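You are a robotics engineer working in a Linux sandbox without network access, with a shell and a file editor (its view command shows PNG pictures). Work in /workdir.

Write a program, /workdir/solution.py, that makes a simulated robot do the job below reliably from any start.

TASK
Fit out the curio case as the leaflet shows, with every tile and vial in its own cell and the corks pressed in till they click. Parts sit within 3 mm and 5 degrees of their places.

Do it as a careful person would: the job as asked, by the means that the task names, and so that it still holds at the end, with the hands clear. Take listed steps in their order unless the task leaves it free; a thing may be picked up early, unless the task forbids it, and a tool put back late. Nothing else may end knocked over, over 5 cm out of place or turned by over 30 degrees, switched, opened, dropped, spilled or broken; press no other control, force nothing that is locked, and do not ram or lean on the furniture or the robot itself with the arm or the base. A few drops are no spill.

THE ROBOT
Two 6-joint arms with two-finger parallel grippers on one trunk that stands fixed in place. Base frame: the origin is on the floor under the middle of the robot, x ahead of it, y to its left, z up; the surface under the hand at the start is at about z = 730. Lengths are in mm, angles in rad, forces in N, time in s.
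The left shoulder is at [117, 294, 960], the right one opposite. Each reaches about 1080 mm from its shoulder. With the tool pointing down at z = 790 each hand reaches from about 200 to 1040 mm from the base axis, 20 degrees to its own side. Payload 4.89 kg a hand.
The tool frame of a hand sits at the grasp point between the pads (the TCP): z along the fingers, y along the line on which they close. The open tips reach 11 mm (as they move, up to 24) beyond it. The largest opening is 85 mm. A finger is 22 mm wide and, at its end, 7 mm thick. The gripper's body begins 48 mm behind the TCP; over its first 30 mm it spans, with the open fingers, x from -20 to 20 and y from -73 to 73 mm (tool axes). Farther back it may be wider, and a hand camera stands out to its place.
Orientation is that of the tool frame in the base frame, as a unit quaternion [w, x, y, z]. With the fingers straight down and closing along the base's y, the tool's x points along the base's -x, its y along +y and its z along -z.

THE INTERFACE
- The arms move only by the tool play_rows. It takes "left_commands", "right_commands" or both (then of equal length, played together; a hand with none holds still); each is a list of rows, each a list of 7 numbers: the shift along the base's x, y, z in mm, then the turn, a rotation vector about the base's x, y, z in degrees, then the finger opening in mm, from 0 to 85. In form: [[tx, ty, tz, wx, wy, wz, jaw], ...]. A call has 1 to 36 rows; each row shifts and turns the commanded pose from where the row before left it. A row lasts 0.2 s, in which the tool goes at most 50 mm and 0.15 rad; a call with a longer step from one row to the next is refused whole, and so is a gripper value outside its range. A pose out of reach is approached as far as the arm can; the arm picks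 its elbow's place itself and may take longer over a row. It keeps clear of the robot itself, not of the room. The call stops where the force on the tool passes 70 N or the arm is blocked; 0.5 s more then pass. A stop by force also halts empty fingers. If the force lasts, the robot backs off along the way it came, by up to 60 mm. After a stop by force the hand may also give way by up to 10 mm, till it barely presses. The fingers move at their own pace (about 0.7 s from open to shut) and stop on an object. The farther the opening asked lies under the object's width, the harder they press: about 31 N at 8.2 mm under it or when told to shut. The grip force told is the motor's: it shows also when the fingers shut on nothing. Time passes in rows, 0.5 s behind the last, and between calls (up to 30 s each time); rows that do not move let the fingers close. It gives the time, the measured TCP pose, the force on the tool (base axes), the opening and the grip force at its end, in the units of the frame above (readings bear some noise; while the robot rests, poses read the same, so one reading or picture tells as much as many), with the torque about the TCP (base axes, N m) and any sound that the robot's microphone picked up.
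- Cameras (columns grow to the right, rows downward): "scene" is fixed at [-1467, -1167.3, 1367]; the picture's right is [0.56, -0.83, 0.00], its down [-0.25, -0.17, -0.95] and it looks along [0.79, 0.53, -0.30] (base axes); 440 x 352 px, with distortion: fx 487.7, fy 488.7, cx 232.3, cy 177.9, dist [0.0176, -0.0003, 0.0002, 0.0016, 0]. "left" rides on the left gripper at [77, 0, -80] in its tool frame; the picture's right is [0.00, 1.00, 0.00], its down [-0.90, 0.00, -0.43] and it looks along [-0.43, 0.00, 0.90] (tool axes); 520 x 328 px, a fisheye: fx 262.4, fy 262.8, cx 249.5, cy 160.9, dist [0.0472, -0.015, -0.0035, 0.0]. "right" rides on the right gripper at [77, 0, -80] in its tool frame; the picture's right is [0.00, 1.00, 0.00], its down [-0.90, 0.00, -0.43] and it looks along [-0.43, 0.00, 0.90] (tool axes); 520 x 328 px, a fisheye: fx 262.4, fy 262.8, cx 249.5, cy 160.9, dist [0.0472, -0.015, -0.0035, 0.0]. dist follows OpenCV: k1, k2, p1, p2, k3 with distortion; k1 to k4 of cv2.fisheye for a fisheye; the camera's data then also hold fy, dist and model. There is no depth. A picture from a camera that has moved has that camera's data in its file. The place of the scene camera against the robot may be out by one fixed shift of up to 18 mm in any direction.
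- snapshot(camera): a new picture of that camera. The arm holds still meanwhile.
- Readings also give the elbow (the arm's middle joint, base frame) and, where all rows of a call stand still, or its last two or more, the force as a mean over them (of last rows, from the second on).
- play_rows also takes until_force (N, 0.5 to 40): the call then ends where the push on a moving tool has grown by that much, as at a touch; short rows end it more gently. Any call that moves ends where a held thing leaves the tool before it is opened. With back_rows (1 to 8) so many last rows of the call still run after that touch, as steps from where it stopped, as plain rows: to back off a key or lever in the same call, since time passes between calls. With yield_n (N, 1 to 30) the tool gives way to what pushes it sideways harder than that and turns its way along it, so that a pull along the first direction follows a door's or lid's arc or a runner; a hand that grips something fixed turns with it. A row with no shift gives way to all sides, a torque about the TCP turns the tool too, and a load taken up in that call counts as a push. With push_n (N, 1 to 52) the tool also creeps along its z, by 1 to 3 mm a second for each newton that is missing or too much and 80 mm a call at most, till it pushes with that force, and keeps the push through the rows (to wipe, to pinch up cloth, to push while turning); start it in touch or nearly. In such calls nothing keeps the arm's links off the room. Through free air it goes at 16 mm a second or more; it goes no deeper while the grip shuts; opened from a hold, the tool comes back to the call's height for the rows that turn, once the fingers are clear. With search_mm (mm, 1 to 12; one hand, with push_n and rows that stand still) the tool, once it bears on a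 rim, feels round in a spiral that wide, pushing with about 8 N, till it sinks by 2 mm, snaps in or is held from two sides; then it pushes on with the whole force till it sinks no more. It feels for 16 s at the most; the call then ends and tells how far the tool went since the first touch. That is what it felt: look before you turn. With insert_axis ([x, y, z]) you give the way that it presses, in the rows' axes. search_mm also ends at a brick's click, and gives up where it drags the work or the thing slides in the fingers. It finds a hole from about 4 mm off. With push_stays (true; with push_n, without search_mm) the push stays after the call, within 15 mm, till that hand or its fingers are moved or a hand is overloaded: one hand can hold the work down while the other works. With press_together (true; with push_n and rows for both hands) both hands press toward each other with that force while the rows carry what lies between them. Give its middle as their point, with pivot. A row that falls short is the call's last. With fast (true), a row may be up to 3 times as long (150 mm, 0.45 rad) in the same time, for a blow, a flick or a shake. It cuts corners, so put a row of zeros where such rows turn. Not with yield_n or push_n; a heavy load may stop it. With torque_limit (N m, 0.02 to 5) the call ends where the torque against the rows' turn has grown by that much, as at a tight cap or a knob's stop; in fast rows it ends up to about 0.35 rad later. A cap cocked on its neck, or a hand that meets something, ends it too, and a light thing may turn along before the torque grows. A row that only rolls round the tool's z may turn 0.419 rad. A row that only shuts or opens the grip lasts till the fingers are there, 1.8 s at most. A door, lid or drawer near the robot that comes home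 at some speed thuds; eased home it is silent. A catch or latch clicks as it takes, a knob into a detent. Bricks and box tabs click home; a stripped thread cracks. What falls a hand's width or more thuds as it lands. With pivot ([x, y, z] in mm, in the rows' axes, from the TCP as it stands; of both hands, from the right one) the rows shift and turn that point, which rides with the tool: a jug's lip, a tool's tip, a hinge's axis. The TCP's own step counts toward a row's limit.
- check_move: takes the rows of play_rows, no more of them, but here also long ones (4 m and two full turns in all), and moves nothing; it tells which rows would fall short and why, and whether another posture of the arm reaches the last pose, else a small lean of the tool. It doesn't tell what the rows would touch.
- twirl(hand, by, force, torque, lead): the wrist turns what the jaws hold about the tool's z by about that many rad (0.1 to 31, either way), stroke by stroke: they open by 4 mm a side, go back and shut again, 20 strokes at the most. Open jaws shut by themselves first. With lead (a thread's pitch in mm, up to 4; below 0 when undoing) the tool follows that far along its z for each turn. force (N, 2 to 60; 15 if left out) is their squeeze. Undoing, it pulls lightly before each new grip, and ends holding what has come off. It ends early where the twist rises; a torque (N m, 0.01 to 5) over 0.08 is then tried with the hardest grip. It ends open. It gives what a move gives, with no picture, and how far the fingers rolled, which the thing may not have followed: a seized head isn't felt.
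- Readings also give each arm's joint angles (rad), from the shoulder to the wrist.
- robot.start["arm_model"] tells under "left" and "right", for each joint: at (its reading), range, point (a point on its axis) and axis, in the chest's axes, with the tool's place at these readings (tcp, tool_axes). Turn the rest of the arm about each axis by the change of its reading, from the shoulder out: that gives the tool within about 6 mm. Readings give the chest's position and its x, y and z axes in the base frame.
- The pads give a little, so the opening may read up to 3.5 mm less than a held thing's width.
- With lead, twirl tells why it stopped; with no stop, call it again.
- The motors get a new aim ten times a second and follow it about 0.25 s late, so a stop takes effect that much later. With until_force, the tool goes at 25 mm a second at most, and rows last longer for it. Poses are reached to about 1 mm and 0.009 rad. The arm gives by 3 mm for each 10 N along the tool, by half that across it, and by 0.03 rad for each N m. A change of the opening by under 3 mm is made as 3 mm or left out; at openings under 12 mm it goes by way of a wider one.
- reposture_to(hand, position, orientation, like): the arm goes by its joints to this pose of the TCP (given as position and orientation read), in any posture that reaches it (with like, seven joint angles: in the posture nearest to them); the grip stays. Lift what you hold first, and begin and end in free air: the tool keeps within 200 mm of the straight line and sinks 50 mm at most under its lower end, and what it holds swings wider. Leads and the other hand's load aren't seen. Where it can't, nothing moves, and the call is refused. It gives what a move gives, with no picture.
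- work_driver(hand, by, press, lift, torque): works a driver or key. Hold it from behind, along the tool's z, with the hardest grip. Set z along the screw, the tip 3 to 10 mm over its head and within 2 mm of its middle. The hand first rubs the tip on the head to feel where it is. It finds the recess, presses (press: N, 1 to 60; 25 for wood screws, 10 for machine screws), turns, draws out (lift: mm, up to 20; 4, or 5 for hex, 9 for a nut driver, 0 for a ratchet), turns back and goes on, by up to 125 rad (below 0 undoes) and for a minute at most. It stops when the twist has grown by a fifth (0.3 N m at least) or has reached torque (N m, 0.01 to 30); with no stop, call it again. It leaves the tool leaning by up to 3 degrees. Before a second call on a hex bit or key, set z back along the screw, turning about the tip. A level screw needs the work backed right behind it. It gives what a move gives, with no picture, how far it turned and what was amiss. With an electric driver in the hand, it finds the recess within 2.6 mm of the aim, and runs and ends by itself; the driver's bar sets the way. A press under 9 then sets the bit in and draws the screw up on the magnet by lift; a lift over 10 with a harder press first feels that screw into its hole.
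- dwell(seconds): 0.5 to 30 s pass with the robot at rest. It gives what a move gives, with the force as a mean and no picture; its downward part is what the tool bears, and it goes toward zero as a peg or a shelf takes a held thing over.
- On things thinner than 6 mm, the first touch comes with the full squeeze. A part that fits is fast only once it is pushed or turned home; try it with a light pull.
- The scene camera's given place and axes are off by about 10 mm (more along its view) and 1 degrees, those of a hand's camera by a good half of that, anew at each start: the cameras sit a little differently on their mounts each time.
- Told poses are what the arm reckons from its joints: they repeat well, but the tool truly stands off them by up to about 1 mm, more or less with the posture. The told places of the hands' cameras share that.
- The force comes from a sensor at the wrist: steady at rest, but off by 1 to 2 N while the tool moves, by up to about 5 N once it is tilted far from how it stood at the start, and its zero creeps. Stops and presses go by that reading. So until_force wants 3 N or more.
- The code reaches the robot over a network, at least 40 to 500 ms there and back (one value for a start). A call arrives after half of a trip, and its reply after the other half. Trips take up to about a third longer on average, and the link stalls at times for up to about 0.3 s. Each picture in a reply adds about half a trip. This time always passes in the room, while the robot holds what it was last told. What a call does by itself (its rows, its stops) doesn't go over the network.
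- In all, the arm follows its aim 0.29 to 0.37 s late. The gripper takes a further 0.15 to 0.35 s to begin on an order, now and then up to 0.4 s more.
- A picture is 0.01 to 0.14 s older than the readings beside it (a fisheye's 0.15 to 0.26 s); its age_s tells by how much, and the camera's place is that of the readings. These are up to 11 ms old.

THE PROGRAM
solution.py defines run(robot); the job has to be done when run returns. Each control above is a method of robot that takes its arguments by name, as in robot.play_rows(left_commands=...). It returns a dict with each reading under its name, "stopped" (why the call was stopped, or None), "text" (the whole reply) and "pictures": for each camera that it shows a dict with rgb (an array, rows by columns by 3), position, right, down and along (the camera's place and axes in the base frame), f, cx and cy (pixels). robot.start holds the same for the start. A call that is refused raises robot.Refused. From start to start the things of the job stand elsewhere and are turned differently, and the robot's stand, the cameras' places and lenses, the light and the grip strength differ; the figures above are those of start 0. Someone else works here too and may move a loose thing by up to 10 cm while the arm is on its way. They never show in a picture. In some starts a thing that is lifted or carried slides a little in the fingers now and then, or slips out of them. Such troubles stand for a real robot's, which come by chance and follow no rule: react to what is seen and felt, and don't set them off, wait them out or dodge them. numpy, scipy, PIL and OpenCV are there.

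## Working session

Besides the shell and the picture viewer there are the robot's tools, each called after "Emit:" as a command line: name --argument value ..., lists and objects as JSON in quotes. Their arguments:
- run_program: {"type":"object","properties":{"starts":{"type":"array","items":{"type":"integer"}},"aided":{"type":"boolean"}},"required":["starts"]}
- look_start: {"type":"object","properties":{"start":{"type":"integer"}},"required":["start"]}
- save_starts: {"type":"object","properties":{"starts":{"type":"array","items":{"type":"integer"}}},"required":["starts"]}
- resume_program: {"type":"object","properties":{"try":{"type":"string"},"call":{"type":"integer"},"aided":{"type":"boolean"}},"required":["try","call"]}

Start 0 reads:
t: 0.0
left_position: [440.8, 444.9, 1026.8]
left_orientation: [0.0, 0.0, 1.0, 0.0]
left_ft_force: [0.0, 0.0, 0.0]
left_moment: [0.0, 0.0, 0.0]
left_finger_gap: 85.1
left_gripper_force: 0.1
left_joint angles: [-0.422, -0.291, 0.0, 2.115, 1.824, 1.571, -0.422]
left_elbow: [-48.9, 362.8, 1366.9]
right_position: [478.1, -558.1, 1076.8]
right_orientation: [0.0, 0.0, 1.0, 0.0]
right_ft_force: [0.0, 0.0, 0.0]
right_moment: [0.0, 0.0, 0.0]
right_finger_gap: 85.1
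right_gripper_force: 0.0
right_joint angles: [-0.628, -0.161, 0.0, 1.887, 1.726, 1.571, -0.63]
right_elbow: [9.0, -374.2, 1379.0]
chest position: [0.1, 0.0, 960.0]
chest axes: [[1.0, 0.0004, 0.0], [-0.0004, 1.0, 0.0], [0.0, 0.0, 1.0]]
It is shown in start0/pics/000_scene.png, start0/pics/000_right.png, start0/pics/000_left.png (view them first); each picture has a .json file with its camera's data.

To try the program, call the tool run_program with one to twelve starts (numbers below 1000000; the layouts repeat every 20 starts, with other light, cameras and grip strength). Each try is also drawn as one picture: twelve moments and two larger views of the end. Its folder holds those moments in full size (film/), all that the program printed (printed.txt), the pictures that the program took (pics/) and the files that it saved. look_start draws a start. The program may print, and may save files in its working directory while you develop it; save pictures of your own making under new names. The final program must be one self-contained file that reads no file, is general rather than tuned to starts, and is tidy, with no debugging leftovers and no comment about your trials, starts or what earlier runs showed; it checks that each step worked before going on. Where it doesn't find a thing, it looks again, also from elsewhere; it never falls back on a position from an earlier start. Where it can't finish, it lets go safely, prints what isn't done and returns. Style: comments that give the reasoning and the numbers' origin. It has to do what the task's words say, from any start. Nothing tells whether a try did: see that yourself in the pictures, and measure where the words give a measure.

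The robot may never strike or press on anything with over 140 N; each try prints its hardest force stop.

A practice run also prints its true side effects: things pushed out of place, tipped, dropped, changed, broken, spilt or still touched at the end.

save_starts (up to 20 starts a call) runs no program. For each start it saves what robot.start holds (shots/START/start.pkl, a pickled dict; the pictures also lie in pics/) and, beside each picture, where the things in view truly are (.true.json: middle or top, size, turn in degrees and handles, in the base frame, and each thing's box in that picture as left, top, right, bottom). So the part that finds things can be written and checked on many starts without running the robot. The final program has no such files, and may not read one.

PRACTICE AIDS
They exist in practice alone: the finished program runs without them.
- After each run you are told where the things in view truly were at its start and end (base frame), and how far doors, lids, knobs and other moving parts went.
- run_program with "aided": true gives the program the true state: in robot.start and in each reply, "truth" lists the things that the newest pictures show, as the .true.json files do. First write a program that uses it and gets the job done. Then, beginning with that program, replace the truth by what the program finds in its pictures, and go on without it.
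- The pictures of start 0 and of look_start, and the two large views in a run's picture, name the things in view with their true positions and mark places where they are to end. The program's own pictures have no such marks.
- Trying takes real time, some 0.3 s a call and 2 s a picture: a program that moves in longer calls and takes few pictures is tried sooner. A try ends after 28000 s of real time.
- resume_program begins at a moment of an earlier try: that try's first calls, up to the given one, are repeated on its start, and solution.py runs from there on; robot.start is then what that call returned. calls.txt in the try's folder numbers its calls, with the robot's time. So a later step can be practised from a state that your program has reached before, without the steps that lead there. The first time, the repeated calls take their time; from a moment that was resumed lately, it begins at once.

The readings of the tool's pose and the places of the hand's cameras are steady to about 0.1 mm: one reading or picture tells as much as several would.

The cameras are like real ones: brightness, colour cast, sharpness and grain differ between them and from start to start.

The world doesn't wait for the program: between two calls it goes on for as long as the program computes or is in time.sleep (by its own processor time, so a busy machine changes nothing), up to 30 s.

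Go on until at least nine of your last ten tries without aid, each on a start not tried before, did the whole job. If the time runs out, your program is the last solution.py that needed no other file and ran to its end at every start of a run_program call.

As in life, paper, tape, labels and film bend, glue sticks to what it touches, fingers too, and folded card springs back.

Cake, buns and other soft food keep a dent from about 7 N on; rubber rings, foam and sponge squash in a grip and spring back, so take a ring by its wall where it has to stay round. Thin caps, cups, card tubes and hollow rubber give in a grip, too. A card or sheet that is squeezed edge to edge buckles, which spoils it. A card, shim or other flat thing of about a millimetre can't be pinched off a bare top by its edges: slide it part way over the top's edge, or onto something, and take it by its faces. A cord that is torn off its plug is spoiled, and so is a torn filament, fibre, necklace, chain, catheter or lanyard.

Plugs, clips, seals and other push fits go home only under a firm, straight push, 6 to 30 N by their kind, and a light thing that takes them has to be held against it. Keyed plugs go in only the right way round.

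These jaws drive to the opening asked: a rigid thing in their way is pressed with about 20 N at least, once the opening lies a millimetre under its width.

```bash
cd /workdir; ls -laR . | head -50; for f in start0/pics/*.json; do echo $f; cat $f; echo; done; nproc; free -g; python3 -V; python3 -c "import cv2, scipy, numpy; print(cv2.__version__, scipy.__version__, numpy.__version__)"
```

```text
.:
total 16
drwxr-xr-x  4 agent agent 4096 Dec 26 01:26 .
drwxr-xr-x 22 root  root  4096 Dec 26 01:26 ..
drwxr-xr-x  2 agent agent 4096 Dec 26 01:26 pics
drwxr-xr-x  3 agent agent 4096 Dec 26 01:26 start0

./pics:
total 8
drwxr-xr-x 2 agent agent 4096 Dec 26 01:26 .
drwxr-xr-x 4 agent agent 4096 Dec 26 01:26 ..

./start0:
total 12
drwxr-xr-x 3 agent agent 4096 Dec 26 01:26 .
drwxr-xr-x 4 agent agent 4096 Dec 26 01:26 ..
drwxr-xr-x 2 agent agent 4096 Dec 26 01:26 pics

./start0/pics:
total 704
drwxr-xr-x 2 agent agent   4096 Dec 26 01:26 .
drwxr-xr-x 3 agent agent   4096 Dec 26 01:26 ..
-rw-r--r-- 1 agent agent    267 Jan  1  1970 000_left.json
-rw-r--r-- 1 agent agent 234957 Jan  1  1970 000_left.png
-rw-r--r-- 1 agent agent    267 Jan  1  1970 000_right.json
-rw-r--r-- 1 agent agent 236718 Jan  1  1970 000_right.png
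-rw-r--r-- 1 agent agent    277 Jan  1  1970 000_scene.json
-rw-r--r-- 1 agent agent 224977 Jan  1  1970 000_scene.png
start0/pics/000_left.json
{"position": [364.3, 444.6, 1106.2], "right": [0.0014, 1.0, -0.0008], "down": [0.9023, -0.0009, 0.4312], "along": [0.4312, -0.0012, -0.9023], "f": 262.4, "cx": 249.5, "cy": 160.9, "fy": 262.8, "dist": [0.0472, -0.015, -0.0035, 0.0], "model": "fisheye", "age_s": 0.22}
start0/pics/000_right.json
{"position": [401.1, -558.3, 1156.2], "right": [0.0011, 1.0, -0.001], "down": [0.9022, -0.0005, 0.4312], "along": [0.4312, -0.0014, -0.9022], "f": 262.4, "cx": 249.5, "cy": 160.9, "fy": 262.8, "dist": [0.0472, -0.015, -0.0035, 0.0], "model": "fisheye", "age_s": 0.18}
start0/pics/000_scene.json
{"position": [-1467.0, -1167.3, 1367.0], "right": [0.5592, -0.829, 0.0], "down": [-0.2499, -0.1686, -0.9535], "along": [0.7904, 0.5332, -0.3015], "f": 487.7, "cx": 232.3, "cy": 177.9, "fy": 488.7, "dist": [0.0176, -0.0003, 0.0002, 0.0016, 0], "model": "radial", "age_s": 0.097}
2
               total        used        free      shared  buff/cache   available
Mem:               3           0           3           0           0           3
Swap:              0           0           0
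Python 3.13.15
4.12.0 1.16.1 2.3.5
```

View /workdir/start0/pics/000_scene.png

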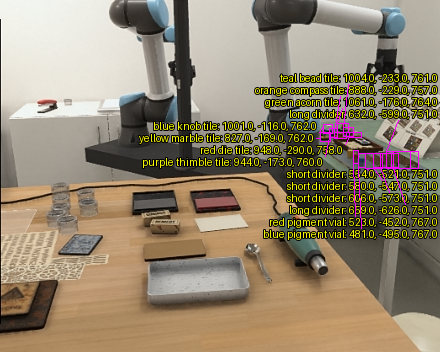

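View /workdir/start0/pics/000_right.png

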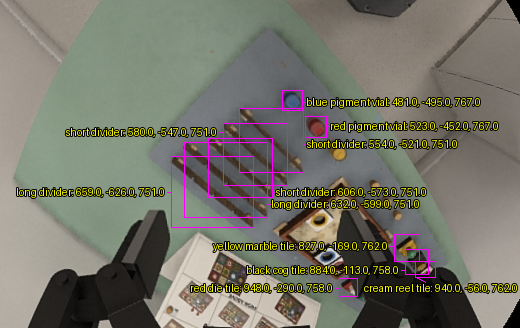

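View /workdir/start0/pics/000_left.png

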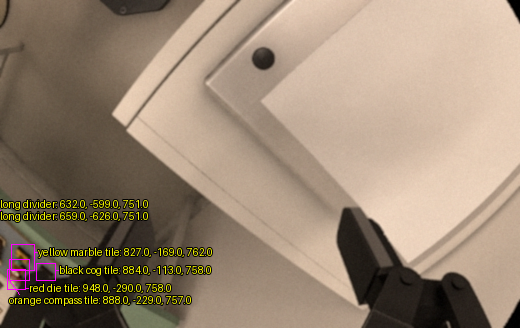

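Emit:
save_starts --starts '[0,1,2,3,4,5,6,7,8,9,10,11,12,13,14,15,16,17,18,19]'

```text
shots/0: start.pkl, pics/000_scene.true.json, pics/000_right.true.json, pics/000_left.true.json
shots/1: start.pkl, pics/000_scene.true.json, pics/000_right.true.json, pics/000_left.true.json
shots/2: start.pkl, pics/000_scene.true.json, pics/000_right.true.json, pics/000_left.true.json
shots/3: start.pkl, pics/000_scene.true.json, pics/000_right.true.json, pics/000_left.true.json
shots/4: start.pkl, pics/000_scene.true.json, pics/000_right.true.json, pics/000_left.true.json
shots/5: start.pkl, pics/000_scene.true.json, pics/000_right.true.json, pics/000_left.true.json
shots/6: start.pkl, pics/000_scene.true.json, pics/000_right.true.json, pics/000_left.true.json
shots/7: start.pkl, pics/000_scene.true.json, pics/000_right.true.json, pics/000_left.true.json
shots/8: start.pkl, pics/000_scene.true.json, pics/000_right.true.json, pics/000_left.true.json
shots/9: start.pkl, pics/000_scene.true.json, pics/000_right.true.json, pics/000_left.true.json
shots/10: start.pkl, pics/000_scene.true.json, pics/000_right.true.json, pics/000_left.true.json
shots/11: start.pkl, pics/000_scene.true.json, pics/000_right.true.json, pics/000_left.true.json
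shots/12: start.pkl, pics/000_scene.true.json, pics/000_right.true.json, pics/000_left.true.json
shots/13: start.pkl, pics/000_scene.true.json, pics/000_right.true.json, pics/000_left.true.json
shots/14: start.pkl, pics/000_scene.true.json, pics/000_right.true.json, pics/000_left.true.json
shots/15: start.pkl, pics/000_scene.true.json, pics/000_right.true.json, pics/000_left.true.json
shots/16: start.pkl, pics/000_scene.true.json, pics/000_right.true.json, pics/000_left.true.json
shots/17: start.pkl, pics/000_scene.true.json, pics/000_right.true.json, pics/000_left.true.json
shots/18: start.pkl, pics/000_scene.true.json, pics/000_right.true.json, pics/000_left.true.json
shots/19: start.pkl, pics/000_scene.true.json, pics/000_right.true.json, pics/000_left.true.json
```

Emit:
look_start --start 1

```text
t: 0.0
left_position: [645.8, 10.1, 984.9]
left_orientation: [0.0, -0.001, 1.0, 0.0]
left_ft_force: [0.0, 0.0, 0.0]
left_moment: [0.0, 0.0, 0.0]
left_finger_gap: 85.3
left_gripper_force: 0.0
left_joint angles: [0.422, 0.55, 0.0, 1.265, 1.817, 1.571, 0.422]
left_elbow: [260.1, 322.7, 1322.0]
right_position: [398.4, -449.9, 1058.7]
right_orientation: [0.0, -0.001, 1.0, 0.0]
right_ft_force: [0.0, 0.0, 0.0]
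right_moment: [0.0, 0.0, 0.0]
right_finger_gap: 85.3
right_gripper_force: 0.0
right_joint angles: [-0.494, -0.431, 0.0, 2.117, 1.688, 1.571, -0.496]
right_elbow: [-93.0, -330.0, 1346.2]
chest position: [-0.0, -0.1, 959.9]
chest axes: [[1.0, 0.0004, 0.0], [-0.0004, 1.0, 0.0], [0.0, 0.0, 1.0]]
pictures: runs/002_start1/pics/000_scene.png, runs/002_start1/pics/000_right.png, runs/002_start1/pics/000_left.png
```

```bash
cd /workdir; ls -R shots/0 runs; for f in shots/0/pics/*.true.json; do echo $f; cat $f; echo; done; python3 -c "
import pickle
s=pickle.load(open('shots/0/start.pkl','rb'))
for k,v in s.items():
    if k!='pictures': print(k,':',v)
print({c:{k:(v if k!='rgb' else v.shape) for k,v in p.items()} for c,p in s['pictures'].items()})
"
```

```text
runs:
002_start1

runs/002_start1:
pics

runs/002_start1/pics:
000_left.json
000_left.png
000_right.json
000_right.png
000_scene.json
000_scene.png

shots/0:
pics
start.pkl

shots/0/pics:
000_left.json
000_left.png
000_left.true.json
000_right.json
000_right.png
000_right.true.json
000_scene.json
000_scene.png
000_scene.true.json
shots/0/pics/000_left.true.json
{"time_s": 0.0, "things": [{"name": "short divider", "centre": [554.0, -521.0, 751.0], "size": [152.0, 4.0, 20.0], "yaw": -135.0, "tilt": 0, "foot_top_z": [741.0, 761.0]}, {"name": "short divider", "centre": [580.0, -547.0, 751.0], "size": [152.0, 4.0, 20.0], "yaw": -135.0, "tilt": 0, "foot_top_z": [741.0, 761.0]}, {"name": "short divider", "centre": [606.0, -573.0, 751.0], "size": [152.0, 4.0, 20.0], "yaw": -135.0, "tilt": 0, "foot_top_z": [741.0, 761.0]}, {"name": "long divider", "centre": [632.0, -599.0, 751.0], "size": [202.0, 4.0, 20.0], "yaw": -135.0, "tilt": 0, "foot_top_z": [741.0, 761.0], "box": [-55, 202, -51, 208]}, {"name": "long divider", "centre":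 [659.0, -626.0, 751.0], "size": [202.0, 4.0, 20.0], "yaw": -135.0, "tilt": 0, "foot_top_z": [741.0, 761.0], "box": [-54, 208, -51, 214]}, {"name": "cream reel tile", "centre": [940.0, -56.0, 762.0], "size": [44.0, 44.0, 42.0], "yaw": -128.0, "tilt": 0, "foot_top_z": [741.0, 783.0]}, {"name": "red die tile", "centre": [948.0, -290.0, 758.0], "size": [44.0, 44.0, 34.0], "yaw": -133.0, "tilt": 0, "foot_top_z": [741.0, 775.0], "box": [7, 269, 25, 289]}, {"name": "black cog tile", "centre": [884.0, -113.0, 758.0], "size": [44.0, 44.0, 35.0], "yaw": -138.0, "tilt": 0, "foot_top_z": [741.0, 776.0], "box": [36, 263, 55, 280]}, {"name": "blue knob tile", "centre": [1001.0, -116.0, 762.0], "size": [44.0, 44.0, 42.0], "yaw": -130.0, "tilt": 0, "foot_top_z": [741.0, 783.0]}, {"name": "yellow marble tile", "centre": [827.0, -169.0, 762.0], "size": [44.0, 44.0, 43.0], "yaw": -135.0, "tilt": 0, "foot_top_z": [741.0, 784.0], "box": [11, 244, 34, 270]}, {"name": "purple thimble tile", "centre": [944.0, -173.0, 760.0], "size": [44.0, 44.0, 39.0], "yaw": -140.0, "tilt": 0, "foot_top_z": [741.0, 780.0]}, {"name": "green acorn tile", "centre": [1061.0, -176.0, 764.0], "size": [44.0, 44.0, 46.0], "yaw": -132.0, "tilt": 0, "foot_top_z": [741.0, 787.0]}, {"name": "orange compass tile", "centre": [888.0, -229.0, 757.0], "size": [44.0, 44.0, 33.0], "yaw": -137.0, "tilt": 0, "foot_top_z": [741.0, 774.0], "box": [9, 259, 29, 280]}, {"name": "teal bead tile", "centre": [1004.0, -233.0, 761.0], "size": [44.0, 44.0, 41.0], "yaw": -129.0, "tilt": 0, "foot_top_z": [741.0, 782.0]}, {"name": "red pigment vial", "centre": [523.0, -452.0, 767.0], "size": [24.0, 24.0, 52.0], "yaw": -135.0, "tilt": 0, "foot_top_z": [741.0, 793.0]}, {"name": "blue pigment vial", "centre": [481.0, -495.0, 767.0], "size": [24.0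, 24.0, 52.0], "yaw": -135.0, "tilt": 0, "foot_top_z": [741.0, 793.0]}]}
shots/0/pics/000_right.true.json
{"time_s": 0.0, "things": [{"name": "short divider", "centre": [554.0, -521.0, 751.0], "size": [152.0, 4.0, 20.0], "yaw": -135.0, "tilt": 0, "foot_top_z": [741.0, 761.0], "box": [239, 108, 303, 172]}, {"name": "short divider", "centre": [580.0, -547.0, 751.0], "size": [152.0, 4.0, 20.0], "yaw": -135.0, "tilt": 0, "foot_top_z": [741.0, 761.0], "box": [223, 123, 287, 185]}, {"name": "short divider", "centre": [606.0, -573.0, 751.0], "size": [152.0, 4.0, 20.0], "yaw": -135.0, "tilt": 0, "foot_top_z": [741.0, 761.0], "box": [208, 138, 272, 197]}, {"name": "long divider", "centre": [632.0, -599.0, 751.0], "size": [202.0, 4.0, 20.0], "yaw": -135.0, "tilt": 0, "foot_top_z": [741.0, 761.0], "box": [184, 142, 267, 217]}, {"name": "long divider", "centre": [659.0, -626.0, 751.0], "size": [202.0, 4.0, 20.0], "yaw": -135.0, "tilt": 0, "foot_top_z": [741.0, 761.0], "box": [171, 156, 253, 227]}, {"name": "cream reel tile", "centre": [940.0, -56.0, 762.0], "size": [44.0, 44.0, 42.0], "yaw": -128.0, "tilt": 0, "foot_top_z": [741.0, 783.0], "box": [415, 261, 435, 277]}, {"name": "red die tile", "centre": [948.0, -290.0, 758.0], "size": [44.0, 44.0, 34.0], "yaw": -133.0, "tilt": 0, "foot_top_z": [741.0, 775.0], "box": [339, 278, 357, 296]}, {"name": "black cog tile", "centre": [884.0, -113.0, 758.0], "size": [44.0, 44.0, 35.0], "yaw": -138.0, "tilt": 0, "foot_top_z": [741.0, 776.0], "box": [405, 249, 428, 274]}, {"name": "blue knob tile", "centre": [1001.0, -116.0, 762.0], "size": [44.0, 44.0, 42.0], "yaw": -130.0, "tilt": 0, "foot_top_z": [741.0, 783.0]}, {"name": "yellow marble tile", "centre": [827.0, -169.0, 762.0], "size": [44.0, 44.0, 43.0], "yaw": -135.0, "tilt": 0, "foot_top_z":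 [741.0, 784.0], "box": [394, 234, 419, 261]}, {"name": "purple thimble tile", "centre": [944.0, -173.0, 760.0], "size": [44.0, 44.0, 39.0], "yaw": -140.0, "tilt": 0, "foot_top_z": [741.0, 780.0]}, {"name": "green acorn tile", "centre": [1061.0, -176.0, 764.0], "size": [44.0, 44.0, 46.0], "yaw": -132.0, "tilt": 0, "foot_top_z": [741.0, 787.0]}, {"name": "orange compass tile", "centre": [888.0, -229.0, 757.0], "size": [44.0, 44.0, 33.0], "yaw": -137.0, "tilt": 0, "foot_top_z": [741.0, 774.0]}, {"name": "teal bead tile", "centre": [1004.0, -233.0, 761.0], "size": [44.0, 44.0, 41.0], "yaw": -129.0, "tilt": 0, "foot_top_z": [741.0, 782.0]}, {"name": "red pigment vial", "centre": [523.0, -452.0, 767.0], "size": [24.0, 24.0, 52.0], "yaw": -135.0, "tilt": 0, "foot_top_z": [741.0, 793.0], "box": [305, 116, 326, 137]}, {"name": "blue pigment vial", "centre": [481.0, -495.0, 767.0], "size": [24.0, 24.0, 52.0], "yaw": -135.0, "tilt": 0, "foot_top_z": [741.0, 793.0], "box": [282, 90, 302, 110]}]}
shots/0/pics/000_scene.true.json
{"time_s": 0.0, "things": [{"name": "short divider", "centre": [554.0, -521.0, 751.0], "size": [152.0, 4.0, 20.0], "yaw": -135.0, "tilt": 0, "foot_top_z": [741.0, 761.0], "box": [365, 153, 382, 168]}, {"name": "short divider", "centre": [580.0, -547.0, 751.0], "size": [152.0, 4.0, 20.0], "yaw": -135.0, "tilt": 0, "foot_top_z": [741.0, 761.0], "box": [373, 153, 391, 167]}, {"name": "short divider", "centre": [606.0, -573.0, 751.0], "size": [152.0, 4.0, 20.0], "yaw": -135.0, "tilt": 0, "foot_top_z": [741.0, 761.0], "box": [380, 153, 398, 167]}, {"name": "long divider", "centre": [632.0, -599.0, 751.0], "size": [202.0, 4.0, 20.0], "yaw": -135.0, "tilt": 0, "foot_top_z": [741.0, 761.0], "box": [386, 151, 410, 168]}, {"name": "long divider", "centre": [659.0, -626.0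, 751.0], "size": [202.0, 4.0, 20.0], "yaw": -135.0, "tilt": 0, "foot_top_z": [741.0, 761.0], "box": [393, 151, 418, 168]}, {"name": "cream reel tile", "centre": [940.0, -56.0, 762.0], "size": [44.0, 44.0, 42.0], "yaw": -128.0, "tilt": 0, "foot_top_z": [741.0, 783.0]}, {"name": "red die tile", "centre": [948.0, -290.0, 758.0], "size": [44.0, 44.0, 34.0], "yaw": -133.0, "tilt": 0, "foot_top_z": [741.0, 775.0], "box": [349, 132, 361, 137]}, {"name": "black cog tile", "centre": [884.0, -113.0, 758.0], "size": [44.0, 44.0, 35.0], "yaw": -138.0, "tilt": 0, "foot_top_z": [741.0, 776.0]}, {"name": "blue knob tile", "centre": [1001.0, -116.0, 762.0], "size": [44.0, 44.0, 42.0], "yaw": -130.0, "tilt": 0, "foot_top_z": [741.0, 783.0], "box": [323, 124, 332, 133]}, {"name": "yellow marble tile", "centre": [827.0, -169.0, 762.0], "size": [44.0, 44.0, 43.0], "yaw": -135.0, "tilt": 0, "foot_top_z": [741.0, 784.0], "box": [320, 132, 330, 141]}, {"name": "purple thimble tile", "centre": [944.0, -173.0, 760.0], "size": [44.0, 44.0, 39.0], "yaw": -140.0, "tilt": 0, "foot_top_z": [741.0, 780.0], "box": [329, 128, 337, 137]}, {"name": "green acorn tile", "centre": [1061.0, -176.0, 764.0], "size": [44.0, 44.0, 46.0], "yaw": -132.0, "tilt": 0, "foot_top_z": [741.0, 787.0], "box": [337, 123, 348, 132]}, {"name": "orange compass tile", "centre": [888.0, -229.0, 757.0], "size": [44.0, 44.0, 33.0], "yaw": -137.0, "tilt": 0, "foot_top_z": [741.0, 774.0], "box": [334, 132, 346, 138]}, {"name": "teal bead tile", "centre": [1004.0, -233.0, 761.0], "size": [44.0, 44.0, 41.0], "yaw": -129.0, "tilt": 0, "foot_top_z": [741.0, 782.0], "box": [343, 127, 353, 136]}, {"name": "red pigment vial", "centre": [523.0, -452.0, 767.0], "size": [24.0, 24.0, 52.0], "yaw": -135.0, "tilt": 0, "foot_top_z": [741.0, 793.0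], "box": [353, 150, 358, 163]}, {"name": "blue pigment vial", "centre": [481.0, -495.0, 767.0], "size": [24.0, 24.0, 52.0], "yaw": -135.0, "tilt": 0, "foot_top_z": [741.0, 793.0], "box": [358, 153, 365, 167]}]}
stopped : None
text : t: 0.0
left_position: [440.8, 444.9, 1026.8]
left_orientation: [0.0, 0.0, 1.0, 0.0]
left_ft_force: [0.0, 0.0, 0.0]
left_moment: [0.0, 0.0, 0.0]
left_finger_gap: 85.1
left_gripper_force: 0.1
left_joint angles: [-0.422, -0.291, 0.0, 2.115, 1.824, 1.571, -0.422]
left_elbow: [-48.9, 362.8, 1366.9]
right_position: [478.1, -558.1, 1076.8]
right_orientation: [0.0, 0.0, 1.0, 0.0]
right_ft_force: [0.0, 0.0, 0.0]
right_moment: [0.0, 0.0, 0.0]
right_finger_gap: 85.1
right_gripper_force: 0.0
right_joint angles: [-0.628, -0.161, 0.0, 1.887, 1.726, 1.571, -0.63]
right_elbow: [9.0, -374.2, 1379.0]
chest position: [0.1, 0.0, 960.0]
chest axes: [[1.0, 0.0004, 0.0], [-0.0004, 1.0, 0.0], [0.0, 0.0, 1.0]]
t : 0.0
left_position : [440.8, 444.9, 1026.8]
left_orientation : [0.0, 0.0, 1.0, 0.0]
left_ft_force : [0.0, 0.0, 0.0]
left_moment : [0.0, 0.0, 0.0]
left_finger_gap : 85.1
left_gripper_force : 0.1
left_joint angles : [-0.422, -0.291, 0.0, 2.115, 1.824, 1.571, -0.422]
left_elbow : [-48.9, 362.8, 1366.9]
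right_position : [478.1, -558.1, 1076.8]
right_orientation : [0.0, 0.0, 1.0, 0.0]
right_ft_force : [0.0, 0.0, 0.0]
right_moment : [0.0, 0.0, 0.0]
right_finger_gap : 85.1
right_gripper_force : 0.0
right_joint angles : [-0.628, -0.161, 0.0, 1.887, 1.726, 1.571, -0.63]
right_elbow : [9.0, -374.2, 1379.0]
chest position : [0.1, 0.0, 960.0]
chest axes : [[1.0, 0.0004, 0.0], [-0.0004, 1.0, 0.0], [0.0, 0.0, 1.0]]
arm_model : {'left': {'at': [-0.42307, -0.29164, 0.0, 2.11516, 1.82387, 1.57062, -0.42307], 'range': [[-2.96706, 2.96706], [-1.65806, 1.95477], [0.0, 0.0], [0.03491, 2.86234], [-1.15192, 4.76475], [-2.96706, 2.96706], [-3.05433, 3.05433]], 'point': [[60.0, 420.0, 0.0], [116.7, 294.2, 0.0], [116.7, 294.2, 0.0], [-48.5, 363.5, 407.1], [297.6, 519.3, 309.0], [349.7, 403.5, 309.0], [440.9, 444.5, 209.1]], 'axis': [[0.0, 0.0, -1.0], [-0.4105, 0.9119, 0.0], [0.0, 0.0, 0.0], [-0.4105, 0.9119, 0.0], [0.4105, -0.9119, 0.0], [0.9119, 0.4105, 0.0003], [-0.0003, 0.0001, 1.0]], 'slides': [False, False, False, False, False, False, False], 'tcp': [440.9, 444.5, 67.0], 'tool_axes': [[-1.0, 0.0001, -0.0003], [0.0001, 1.0, -0.0001], [0.0003, -0.0001, -1.0]]}, 'right': {'at': [-0.62919, -0.16127, 0.0, 1.8874, 1.72665, 1.57132, -0.62954], 'range': [[-2.96706, 2.96706], [-1.65806, 1.95477], [0.0, 0.0], [0.03491, 2.86234], [-1.15192, 4.76475], [-2.96706, 2.96706], [-3.05433, 3.05433]], 'point': [[60.0, -420.0, 0.0], [141.2, -308.4, 0.0], [141.2, -308.4, 0.0], [8.9, -374.2, 419.5], [322.1, -602.1, 358.8], [396.8, -499.4, 358.8], [477.7, -558.3, 258.9]], 'axis': [[0.0, 0.0, 1.0], [0.5885, 0.8085, 0.0], [0.0, 0.0, 0.0], [0.5885, 0.8085, 0.0], [-0.5885, -0.8085, 0.0], [-0.8085, 0.5885, -0.0005], [0.0001, -0.0007, -1.0]], 'slides': [False, False, False, False, False, False, False], 'tcp': [477.7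, -558.4, 116.9], 'tool_axes': [[-1.0, -0.0004, -0.0001], [-0.0004, 1.0, -0.0007], [0.0001, -0.0007, -1.0]]}}
{'scene': {'position': array([-1467. , -1167.3,  1367. ]), 'right': array([ 0.5592, -0.829 ,  0.    ]), 'down': array([-0.2499, -0.1686, -0.9535]), 'along': array([ 0.7904,  0.5332, -0.3015]), 'f': 487.7, 'cx': 232.3, 'cy': 177.9, 'fy': 488.7, 'dist': array([ 0.0176, -0.0003,  0.0002,  0.0016,  0.    ]), 'model': 'radial', 'age_s': 0.097, 'rgb': (352, 440, 3)}, 'right': {'position': array([ 401.1, -558.3, 1156.2]), 'right': array([ 0.0011,  1.    , -0.001 ]), 'down': array([ 9.022e-01, -5.000e-04,  4.312e-01]), 'along': array([ 0.4312, -0.0014, -0.9022]), 'f': 262.4, 'cx': 249.5, 'cy': 160.9, 'fy': 262.8, 'dist': array([ 0.0472, -0.015 , -0.0035,  0.    ]), 'model': 'fisheye', 'age_s': 0.18, 'rgb': (328, 520, 3)}, 'left': {'position': array([ 364.3,  444.6, 1106.2]), 'right': array([ 1.4e-03,  1.0e+00, -8.0e-04]), 'down': array([ 9.023e-01, -9.000e-04,  4.312e-01]), 'along': array([ 0.4312, -0.0012, -0.9023]), 'f': 262.4, 'cx': 249.5, 'cy': 160.9, 'fy': 262.8, 'dist': array([ 0.0472, -0.015 , -0.0035,  0.    ]), 'model': 'fisheye', 'age_s': 0.22, 'rgb': (328, 520, 3)}}
```

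View /workdir/runs/002_start1/pics/000_left.png

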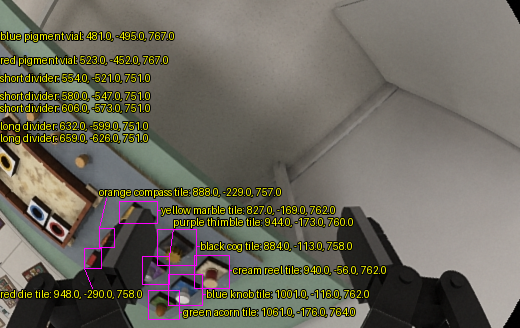

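```bash
cd /workdir; cat > montage.py <<'E'
import pickle, json, numpy as np, cv2
from PIL import Image
for i in range(20):
    s=pickle.load(open(f'shots/{i}/start.pkl','rb'))
    th={}
    for c in ['scene','left','right']:
        for t in json.load(open(f'shots/{i}/pics/000_{c}.true.json'))['things']:
            th[(t['name'],tuple(t['centre']))]=t
    print(i, s['left_position'], s['right_position'], s['chest position'])
    for k,t in th.items(): print('    ',t['name'],t['centre'],t['size'],t['yaw'],t['foot_top_z'])
for j in range(0,20,5):
    rows=[]
    for i in range(j,j+5):
        s=pickle.load(open(f'shots/{i}/start.pkl','rb'))
        r=[s['pictures'][c]['rgb'] for c in ['scene','left','right']]
        r[0]=r[0][:328]
        r=np.hstack(r).copy()
        cv2.putText(r,str(i),(5,25),0,1,(255,255,0),2)
        rows.append(r)
    Image.fromarray(np.vstack(rows)).save(f'pics/m{j}.png')
E
python3 montage.py > truths.txt; head -120 truths.txt; grep -v '^ ' truths.txt
```

```text
0 [440.8, 444.9, 1026.8] [478.1, -558.1, 1076.8] [0.1, 0.0, 960.0]
     short divider [554.0, -521.0, 751.0] [152.0, 4.0, 20.0] -135.0 [741.0, 761.0]
     short divider [580.0, -547.0, 751.0] [152.0, 4.0, 20.0] -135.0 [741.0, 761.0]
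     short divider [606.0, -573.0, 751.0] [152.0, 4.0, 20.0] -135.0 [741.0, 761.0]
     long divider [632.0, -599.0, 751.0] [202.0, 4.0, 20.0] -135.0 [741.0, 761.0]
     long divider [659.0, -626.0, 751.0] [202.0, 4.0, 20.0] -135.0 [741.0, 761.0]
     cream reel tile [940.0, -56.0, 762.0] [44.0, 44.0, 42.0] -128.0 [741.0, 783.0]
     red die tile [948.0, -290.0, 758.0] [44.0, 44.0, 34.0] -133.0 [741.0, 775.0]
     black cog tile [884.0, -113.0, 758.0] [44.0, 44.0, 35.0] -138.0 [741.0, 776.0]
     blue knob tile [1001.0, -116.0, 762.0] [44.0, 44.0, 42.0] -130.0 [741.0, 783.0]
     yellow marble tile [827.0, -169.0, 762.0] [44.0, 44.0, 43.0] -135.0 [741.0, 784.0]
     purple thimble tile [944.0, -173.0, 760.0] [44.0, 44.0, 39.0] -140.0 [741.0, 780.0]
     green acorn tile [1061.0, -176.0, 764.0] [44.0, 44.0, 46.0] -132.0 [741.0, 787.0]
     orange compass tile [888.0, -229.0, 757.0] [44.0, 44.0, 33.0] -137.0 [741.0, 774.0]
     teal bead tile [1004.0, -233.0, 761.0] [44.0, 44.0, 41.0] -129.0 [741.0, 782.0]
     red pigment vial [523.0, -452.0, 767.0] [24.0, 24.0, 52.0] -135.0 [741.0, 793.0]
     blue pigment vial [481.0, -495.0, 767.0] [24.0, 24.0, 52.0] -135.0 [741.0, 793.0]
1 [645.8, 10.1, 984.9] [398.4, -449.9, 1058.7] [-0.0, -0.1, 959.9]
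     short divider [554.0, -521.0, 751.0] [152.0, 4.0, 20.0] -135.0 [741.0, 761.0]
     short divider [580.0, -547.0, 751.0] [152.0, 4.0, 20.0] -135.0 [741.0, 761.0]
     short divider [606.0, -573.0, 751.0] [152.0, 4.0, 20.0] -135.0 [741.0, 761.0]
     long divider [632.0, -599.0, 751.0] [202.0, 4.0, 20.0] -135.0 [741.0, 761.0]
     long divider [659.0, -626.0, 751.0] [202.0, 4.0, 20.0] -135.0 [741.0, 761.0]
     cream reel tile [940.0, -56.0, 762.0] [44.0, 44.0, 42.0] -128.0 [741.0, 783.0]
     red die tile [948.0, -290.0, 758.0] [44.0, 44.0, 34.0] -133.0 [741.0, 775.0]
     black cog tile [884.0, -113.0, 758.0] [44.0, 44.0, 35.0] -138.0 [741.0, 776.0]
     blue knob tile [1001.0, -116.0, 762.0] [44.0, 44.0, 42.0] -130.0 [741.0, 783.0]
     yellow marble tile [827.0, -169.0, 762.0] [44.0, 44.0, 43.0] -135.0 [741.0, 784.0]
     purple thimble tile [944.0, -173.0, 760.0] [44.0, 44.0, 39.0] -140.0 [741.0, 780.0]
     green acorn tile [1061.0, -176.0, 764.0] [44.0, 44.0, 46.0] -132.0 [741.0, 787.0]
     orange compass tile [888.0, -229.0, 757.0] [44.0, 44.0, 33.0] -137.0 [741.0, 774.0]
     teal bead tile [1004.0, -233.0, 761.0] [44.0, 44.0, 41.0] -129.0 [741.0, 782.0]
     red pigment vial [523.0, -452.0, 767.0] [24.0, 24.0, 52.0] -135.0 [741.0, 793.0]
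     blue pigment vial [481.0, -495.0, 767.0] [24.0, 24.0, 52.0] -135.0 [741.0, 793.0]
2 [560.5, -1.4, 1011.5] [395.7, -472.0, 1071.2] [0.2, -0.0, 959.9]
     short divider [554.0, -521.0, 751.0] [152.0, 4.0, 20.0] -135.0 [741.0, 761.0]
     short divider [580.0, -547.0, 751.0] [152.0, 4.0, 20.0] -135.0 [741.0, 761.0]
     short divider [606.0, -573.0, 751.0] [152.0, 4.0, 20.0] -135.0 [741.0, 761.0]
     long divider [632.0, -599.0, 751.0] [202.0, 4.0, 20.0] -135.0 [741.0, 761.0]
     long divider [659.0, -626.0, 751.0] [202.0, 4.0, 20.0] -135.0 [741.0, 761.0]
     cream reel tile [940.0, -56.0, 762.0] [44.0, 44.0, 42.0] -128.0 [741.0, 783.0]
     red die tile [948.0, -290.0, 758.0] [44.0, 44.0, 34.0] -133.0 [741.0, 775.0]
     black cog tile [884.0, -113.0, 758.0] [44.0, 44.0, 35.0] -138.0 [741.0, 776.0]
     blue knob tile [1001.0, -116.0, 762.0] [44.0, 44.0, 42.0] -130.0 [741.0, 783.0]
     yellow marble tile [827.0, -169.0, 762.0] [44.0, 44.0, 43.0] -135.0 [741.0, 784.0]
     purple thimble tile [944.0, -173.0, 760.0] [44.0, 44.0, 39.0] -140.0 [741.0, 780.0]
     green acorn tile [1061.0, -176.0, 764.0] [44.0, 44.0, 46.0] -132.0 [741.0, 787.0]
     orange compass tile [888.0, -229.0, 757.0] [44.0, 44.0, 33.0] -137.0 [741.0, 774.0]
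     teal bead tile [1004.0, -233.0, 761.0] [44.0, 44.0, 41.0] -129.0 [741.0, 782.0]
     red pigment vial [523.0, -452.0, 767.0] [24.0, 24.0, 52.0] -135.0 [741.0, 793.0]
     blue pigment vial [481.0, -495.0, 767.0] [24.0, 24.0, 52.0] -135.0 [741.0, 793.0]
3 [558.5, -46.1, 1080.1] [444.8, -524.1, 1068.6] [-0.1, 0.1, 960.0]
     short divider [554.0, -521.0, 751.0] [152.0, 4.0, 20.0] -135.0 [741.0, 761.0]
     short divider [580.0, -547.0, 751.0] [152.0, 4.0, 20.0] -135.0 [741.0, 761.0]
     short divider [606.0, -573.0, 751.0] [152.0, 4.0, 20.0] -135.0 [741.0, 761.0]
     long divider [632.0, -599.0, 751.0] [202.0, 4.0, 20.0] -135.0 [741.0, 761.0]
     long divider [659.0, -626.0, 751.0] [202.0, 4.0, 20.0] -135.0 [741.0, 761.0]
     cream reel tile [940.0, -56.0, 762.0] [44.0, 44.0, 42.0] -128.0 [741.0, 783.0]
     red die tile [948.0, -290.0, 758.0] [44.0, 44.0, 34.0] -133.0 [741.0, 775.0]
     black cog tile [884.0, -113.0, 758.0] [44.0, 44.0, 35.0] -138.0 [741.0, 776.0]
     blue knob tile [1001.0, -116.0, 762.0] [44.0, 44.0, 42.0] -130.0 [741.0, 783.0]
     yellow marble tile [827.0, -169.0, 762.0] [44.0, 44.0, 43.0] -135.0 [741.0, 784.0]
     purple thimble tile [944.0, -173.0, 760.0] [44.0, 44.0, 39.0] -140.0 [741.0, 780.0]
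     green acorn tile [1061.0, -176.0, 764.0] [44.0, 44.0, 46.0] -132.0 [741.0, 787.0]
     orange compass tile [888.0, -229.0, 757.0] [44.0, 44.0, 33.0] -137.0 [741.0, 774.0]
     teal bead tile [1004.0, -233.0, 761.0] [44.0, 44.0, 41.0] -129.0 [741.0, 782.0]
     red pigment vial [523.0, -452.0, 767.0] [24.0, 24.0, 52.0] -135.0 [741.0, 793.0]
     blue pigment vial [481.0, -495.0, 767.0] [24.0, 24.0, 52.0] -135.0 [741.0, 793.0]
4 [560.0, -23.6, 1082.7] [477.2, -591.6, 1038.8] [-0.0, 0.0, 960.0]
     short divider [554.0, -521.0, 751.0] [152.0, 4.0, 20.0] -135.0 [741.0, 761.0]
     short divider [580.0, -547.0, 751.0] [152.0, 4.0, 20.0] -135.0 [741.0, 761.0]
     short divider [606.0, -573.0, 751.0] [152.0, 4.0, 20.0] -135.0 [741.0, 761.0]
     long divider [632.0, -599.0, 751.0] [202.0, 4.0, 20.0] -135.0 [741.0, 761.0]
     long divider [659.0, -626.0, 751.0] [202.0, 4.0, 20.0] -135.0 [741.0, 761.0]
     cream reel tile [940.0, -56.0, 762.0] [44.0, 44.0, 42.0] -128.0 [741.0, 783.0]
     red die tile [948.0, -290.0, 758.0] [44.0, 44.0, 34.0] -133.0 [741.0, 775.0]
     black cog tile [884.0, -113.0, 758.0] [44.0, 44.0, 35.0] -138.0 [741.0, 776.0]
     blue knob tile [1001.0, -116.0, 762.0] [44.0, 44.0, 42.0] -130.0 [741.0, 783.0]
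     yellow marble tile [827.0, -169.0, 762.0] [44.0, 44.0, 43.0] -135.0 [741.0, 784.0]
     purple thimble tile [944.0, -173.0, 760.0] [44.0, 44.0, 39.0] -140.0 [741.0, 780.0]
     green acorn tile [1061.0, -176.0, 764.0] [44.0, 44.0, 46.0] -132.0 [741.0, 787.0]
     orange compass tile [888.0, -229.0, 757.0] [44.0, 44.0, 33.0] -137.0 [741.0, 774.0]
     teal bead tile [1004.0, -233.0, 761.0] [44.0, 44.0, 41.0] -129.0 [741.0, 782.0]
     red pigment vial [523.0, -452.0, 767.0] [24.0, 24.0, 52.0] -135.0 [741.0, 793.0]
     blue pigment vial [481.0, -495.0, 767.0] [24.0, 24.0, 52.0] -135.0 [741.0, 793.0]
5 [448.4, 438.9, 1026.6] [392.9, -565.0, 1022.9] [-0.1, 0.1, 960.2]
     short divider [554.0, -521.0, 751.0] [152.0, 4.0, 20.0] -135.0 [741.0, 761.0]
     short divider [580.0, -547.0, 751.0] [152.0, 4.0, 20.0] -135.0 [741.0, 761.0]
     short divider [606.0, -573.0, 751.0] [152.0, 4.0, 20.0] -135.0 [741.0, 761.0]
     long divider [632.0, -599.0, 751.0] [202.0, 4.0, 20.0] -135.0 [741.0, 761.0]
     long divider [659.0, -626.0, 751.0] [202.0, 4.0, 20.0] -135.0 [741.0, 761.0]
     cream reel tile [940.0, -56.0, 762.0] [44.0, 44.0, 42.0] -128.0 [741.0, 783.0]
     red die tile [948.0, -290.0, 758.0] [44.0, 44.0, 34.0] -133.0 [741.0, 775.0]
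     black cog tile [884.0, -113.0, 758.0] [44.0, 44.0, 35.0] -138.0 [741.0, 776.0]
     blue knob tile [1001.0, -116.0, 762.0] [44.0, 44.0, 42.0] -130.0 [741.0, 783.0]
     yellow marble tile [827.0, -169.0, 762.0] [44.0, 44.0, 43.0] -135.0 [741.0, 784.0]
     purple thimble tile [944.0, -173.0, 760.0] [44.0, 44.0, 39.0] -140.0 [741.0, 780.0]
     green acorn tile [1061.0, -176.0, 764.0] [44.0, 44.0, 46.0] -132.0 [741.0, 787.0]
     orange compass tile [888.0, -229.0, 757.0] [44.0, 44.0, 33.0] -137.0 [741.0, 774.0]
     teal bead tile [1004.0, -233.0, 761.0] [44.0, 44.0, 41.0] -129.0 [741.0, 782.0]
     red pigment vial [523.0, -452.0, 767.0] [24.0, 24.0, 52.0] -135.0 [741.0, 793.0]
     blue pigment vial [481.0, -495.0, 767.0] [24.0, 24.0, 52.0] -135.0 [741.0, 793.0]
6 [557.5, -56.9, 1063.9] [420.5, -457.6, 1078.3] [-0.2, -0.1, 959.9]
     short divider [554.0, -521.0, 751.0] [152.0, 4.0, 20.0] -135.0 [741.0, 761.0]
     short divider [580.0, -547.0, 751.0] [152.0, 4.0, 20.0] -135.0 [741.0, 761.0]
     short divider [606.0, -573.0, 751.0] [152.0, 4.0, 20.0] -135.0 [741.0, 761.0]
     long divider [632.0, -599.0, 751.0] [202.0, 4.0, 20.0] -135.0 [741.0, 761.0]
     long divider [659.0, -626.0, 751.0] [202.0, 4.0, 20.0] -135.0 [741.0, 761.0]
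     cream reel tile [940.0, -56.0, 762.0] [44.0, 44.0, 42.0] -128.0 [741.0, 783.0]
     red die tile [948.0, -290.0, 758.0] [44.0, 44.0, 34.0] -133.0 [741.0, 775.0]
     black cog tile [884.0, -113.0, 758.0] [44.0, 44.0, 35.0] -138.0 [741.0, 776.0]
     blue knob tile [1001.0, -116.0, 762.0] [44.0, 44.0, 42.0] -130.0 [741.0, 783.0]
     yellow marble tile [827.0, -169.0, 762.0] [44.0, 44.0, 43.0] -135.0 [741.0, 784.0]
     purple thimble tile [944.0, -173.0, 760.0] [44.0, 44.0, 39.0] -140.0 [741.0, 780.0]
     green acorn tile [1061.0, -176.0, 764.0] [44.0, 44.0, 46.0] -132.0 [741.0, 787.0]
     orange compass tile [888.0, -229.0, 757.0] [44.0, 44.0, 33.0] -137.0 [741.0, 774.0]
     teal bead tile [1004.0, -233.0, 761.0] [44.0, 44.0, 41.0] -129.0 [741.0, 782.0]
     red pigment vial [523.0, -452.0, 767.0] [24.0, 24.0, 52.0] -135.0 [741.0, 793.0]
     blue pigment vial [481.0, -495.0, 767.0] [24.0, 24.0, 52.0] -135.0 [741.0, 793.0]
7 [560.4, 0.6, 988.5] [398.9, -453.4, 1037.5] [0.1, 0.1, 960.1]
0 [440.8, 444.9, 1026.8] [478.1, -558.1, 1076.8] [0.1, 0.0, 960.0]
1 [645.8, 10.1, 984.9] [398.4, -449.9, 1058.7] [-0.0, -0.1, 959.9]
2 [560.5, -1.4, 1011.5] [395.7, -472.0, 1071.2] [0.2, -0.0, 959.9]
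3 [558.5, -46.1, 1080.1] [444.8, -524.1, 1068.6] [-0.1, 0.1, 960.0]
4 [560.0, -23.6, 1082.7] [477.2, -591.6, 1038.8] [-0.0, 0.0, 960.0]
5 [448.4, 438.9, 1026.6] [392.9, -565.0, 1022.9] [-0.1, 0.1, 960.2]
6 [557.5, -56.9, 1063.9] [420.5, -457.6, 1078.3] [-0.2, -0.1, 959.9]
7 [560.4, 0.6, 988.5] [398.9, -453.4, 1037.5] [0.1, 0.1, 960.1]
8 [560.4, 13.1, 1035.6] [374.9, -475.7, 1019.5] [0.1, -0.1, 960.2]
9 [559.6, -26.7, 1074.2] [448.5, -604.5, 1000.1] [-0.1, 0.1, 960.2]
10 [558.8, -42.6, 1045.1] [416.2, -439.7, 1069.4] [0.1, 0.2, 959.9]
11 [560.2, 8.8, 999.6] [423.2, -551.1, 1075.5] [-0.1, 0.0, 960.0]
12 [560.5, 13.7, 1088.5] [470.9, -491.8, 979.7] [0.2, 0.2, 960.2]
13 [604.7, 15.2, 1004.0] [422.4, -481.1, 1001.3] [0.2, -0.0, 960.0]
14 [560.4, -6.8, 1065.3] [502.1, -550.4, 997.4] [0.0, -0.1, 959.8]
15 [448.1, 439.4, 1013.3] [356.3, -513.8, 1041.3] [0.0, 0.1, 960.0]
16 [560.4, -3.5, 1023.7] [518.4, -581.7, 1085.7] [-0.1, 0.0, 960.0]
17 [471.3, -52.2, 999.1] [392.1, -525.1, 997.1] [-0.0, 0.2, 960.0]
18 [471.5, -48.3, 990.6] [529.0, -586.1, 1005.2] [0.0, 0.1, 959.9]
19 [558.8, -43.4, 1061.9] [494.1, -616.3, 1002.1] [-0.1, -0.1, 960.1]
```

```bash
cd /workdir; grep '^ ' truths.txt | sort | uniq -c; md5sum shots/*/pics/000_scene.true.json | head -30
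```

```text
     20      black cog tile [884.0, -113.0, 758.0] [44.0, 44.0, 35.0] -138.0 [741.0, 776.0]
     20      blue knob tile [1001.0, -116.0, 762.0] [44.0, 44.0, 42.0] -130.0 [741.0, 783.0]
     20      blue pigment vial [481.0, -495.0, 767.0] [24.0, 24.0, 52.0] -135.0 [741.0, 793.0]
     20      cream reel tile [940.0, -56.0, 762.0] [44.0, 44.0, 42.0] -128.0 [741.0, 783.0]
     20      green acorn tile [1061.0, -176.0, 764.0] [44.0, 44.0, 46.0] -132.0 [741.0, 787.0]
     20      long divider [632.0, -599.0, 751.0] [202.0, 4.0, 20.0] -135.0 [741.0, 761.0]
     20      long divider [659.0, -626.0, 751.0] [202.0, 4.0, 20.0] -135.0 [741.0, 761.0]
     20      orange compass tile [888.0, -229.0, 757.0] [44.0, 44.0, 33.0] -137.0 [741.0, 774.0]
     20      purple thimble tile [944.0, -173.0, 760.0] [44.0, 44.0, 39.0] -140.0 [741.0, 780.0]
     20      red die tile [948.0, -290.0, 758.0] [44.0, 44.0, 34.0] -133.0 [741.0, 775.0]
     20      red pigment vial [523.0, -452.0, 767.0] [24.0, 24.0, 52.0] -135.0 [741.0, 793.0]
     20      short divider [554.0, -521.0, 751.0] [152.0, 4.0, 20.0] -135.0 [741.0, 761.0]
     20      short divider [580.0, -547.0, 751.0] [152.0, 4.0, 20.0] -135.0 [741.0, 761.0]
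     20      short divider [606.0, -573.0, 751.0] [152.0, 4.0, 20.0] -135.0 [741.0, 761.0]
     20      teal bead tile [1004.0, -233.0, 761.0] [44.0, 44.0, 41.0] -129.0 [741.0, 782.0]
     20      yellow marble tile [827.0, -169.0, 762.0] [44.0, 44.0, 43.0] -135.0 [741.0, 784.0]
929fbf4aff062dfad1fb019077c0b3f3  shots/0/pics/000_scene.true.json
b11412ee84aa413a17a35b3786f18071  shots/1/pics/000_scene.true.json
c1d1fd1958ab78250854df066c1fbb55  shots/10/pics/000_scene.true.json
c5c4fe976768f4549058af40ae685653  shots/11/pics/000_scene.true.json
50303d94cb61078a9703393bb0cf8fc5  shots/12/pics/000_scene.true.json
068bddb617b312d93de4e8c6fe727f4b  shots/13/pics/000_scene.true.json
903198af13b19cce79fb2d08a7fe9b49  shots/14/pics/000_scene.true.json
2e804174e4af96d53707cdaa5e6cd39e  shots/15/pics/000_scene.true.json
d88bb467ba6fca9139c786438fda507a  shots/16/pics/000_scene.true.json
768da53a5f29c647773e313134e6aa9c  shots/17/pics/000_scene.true.json
c0b21c9e869c68ab95b32f34a2c01792  shots/18/pics/000_scene.true.json
1d889649164dc6f09fea9a545ec25161  shots/19/pics/000_scene.true.json
9bc6733080c4018ac538076b8bca74dc  shots/2/pics/000_scene.true.json
3038764b7fb94c5e5e738fd3a90f0b01  shots/3/pics/000_scene.true.json
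79a3adc15898a182c7c67333db3313e9  shots/4/pics/000_scene.true.json
e8db0359a5bffca4d0f6deaa4b326762  shots/5/pics/000_scene.true.json
9bd452e55a77f0bf5430c4bb6b40e9b9  shots/6/pics/000_scene.true.json
15973e616b58eb9ae99afd8b054807f3  shots/7/pics/000_scene.true.json
4ed769e4e2cabc29634a2d161fe8f88c  shots/8/pics/000_scene.true.json
8a49528704a28d97cad4f2c22c2533c6  shots/9/pics/000_scene.true.json
```

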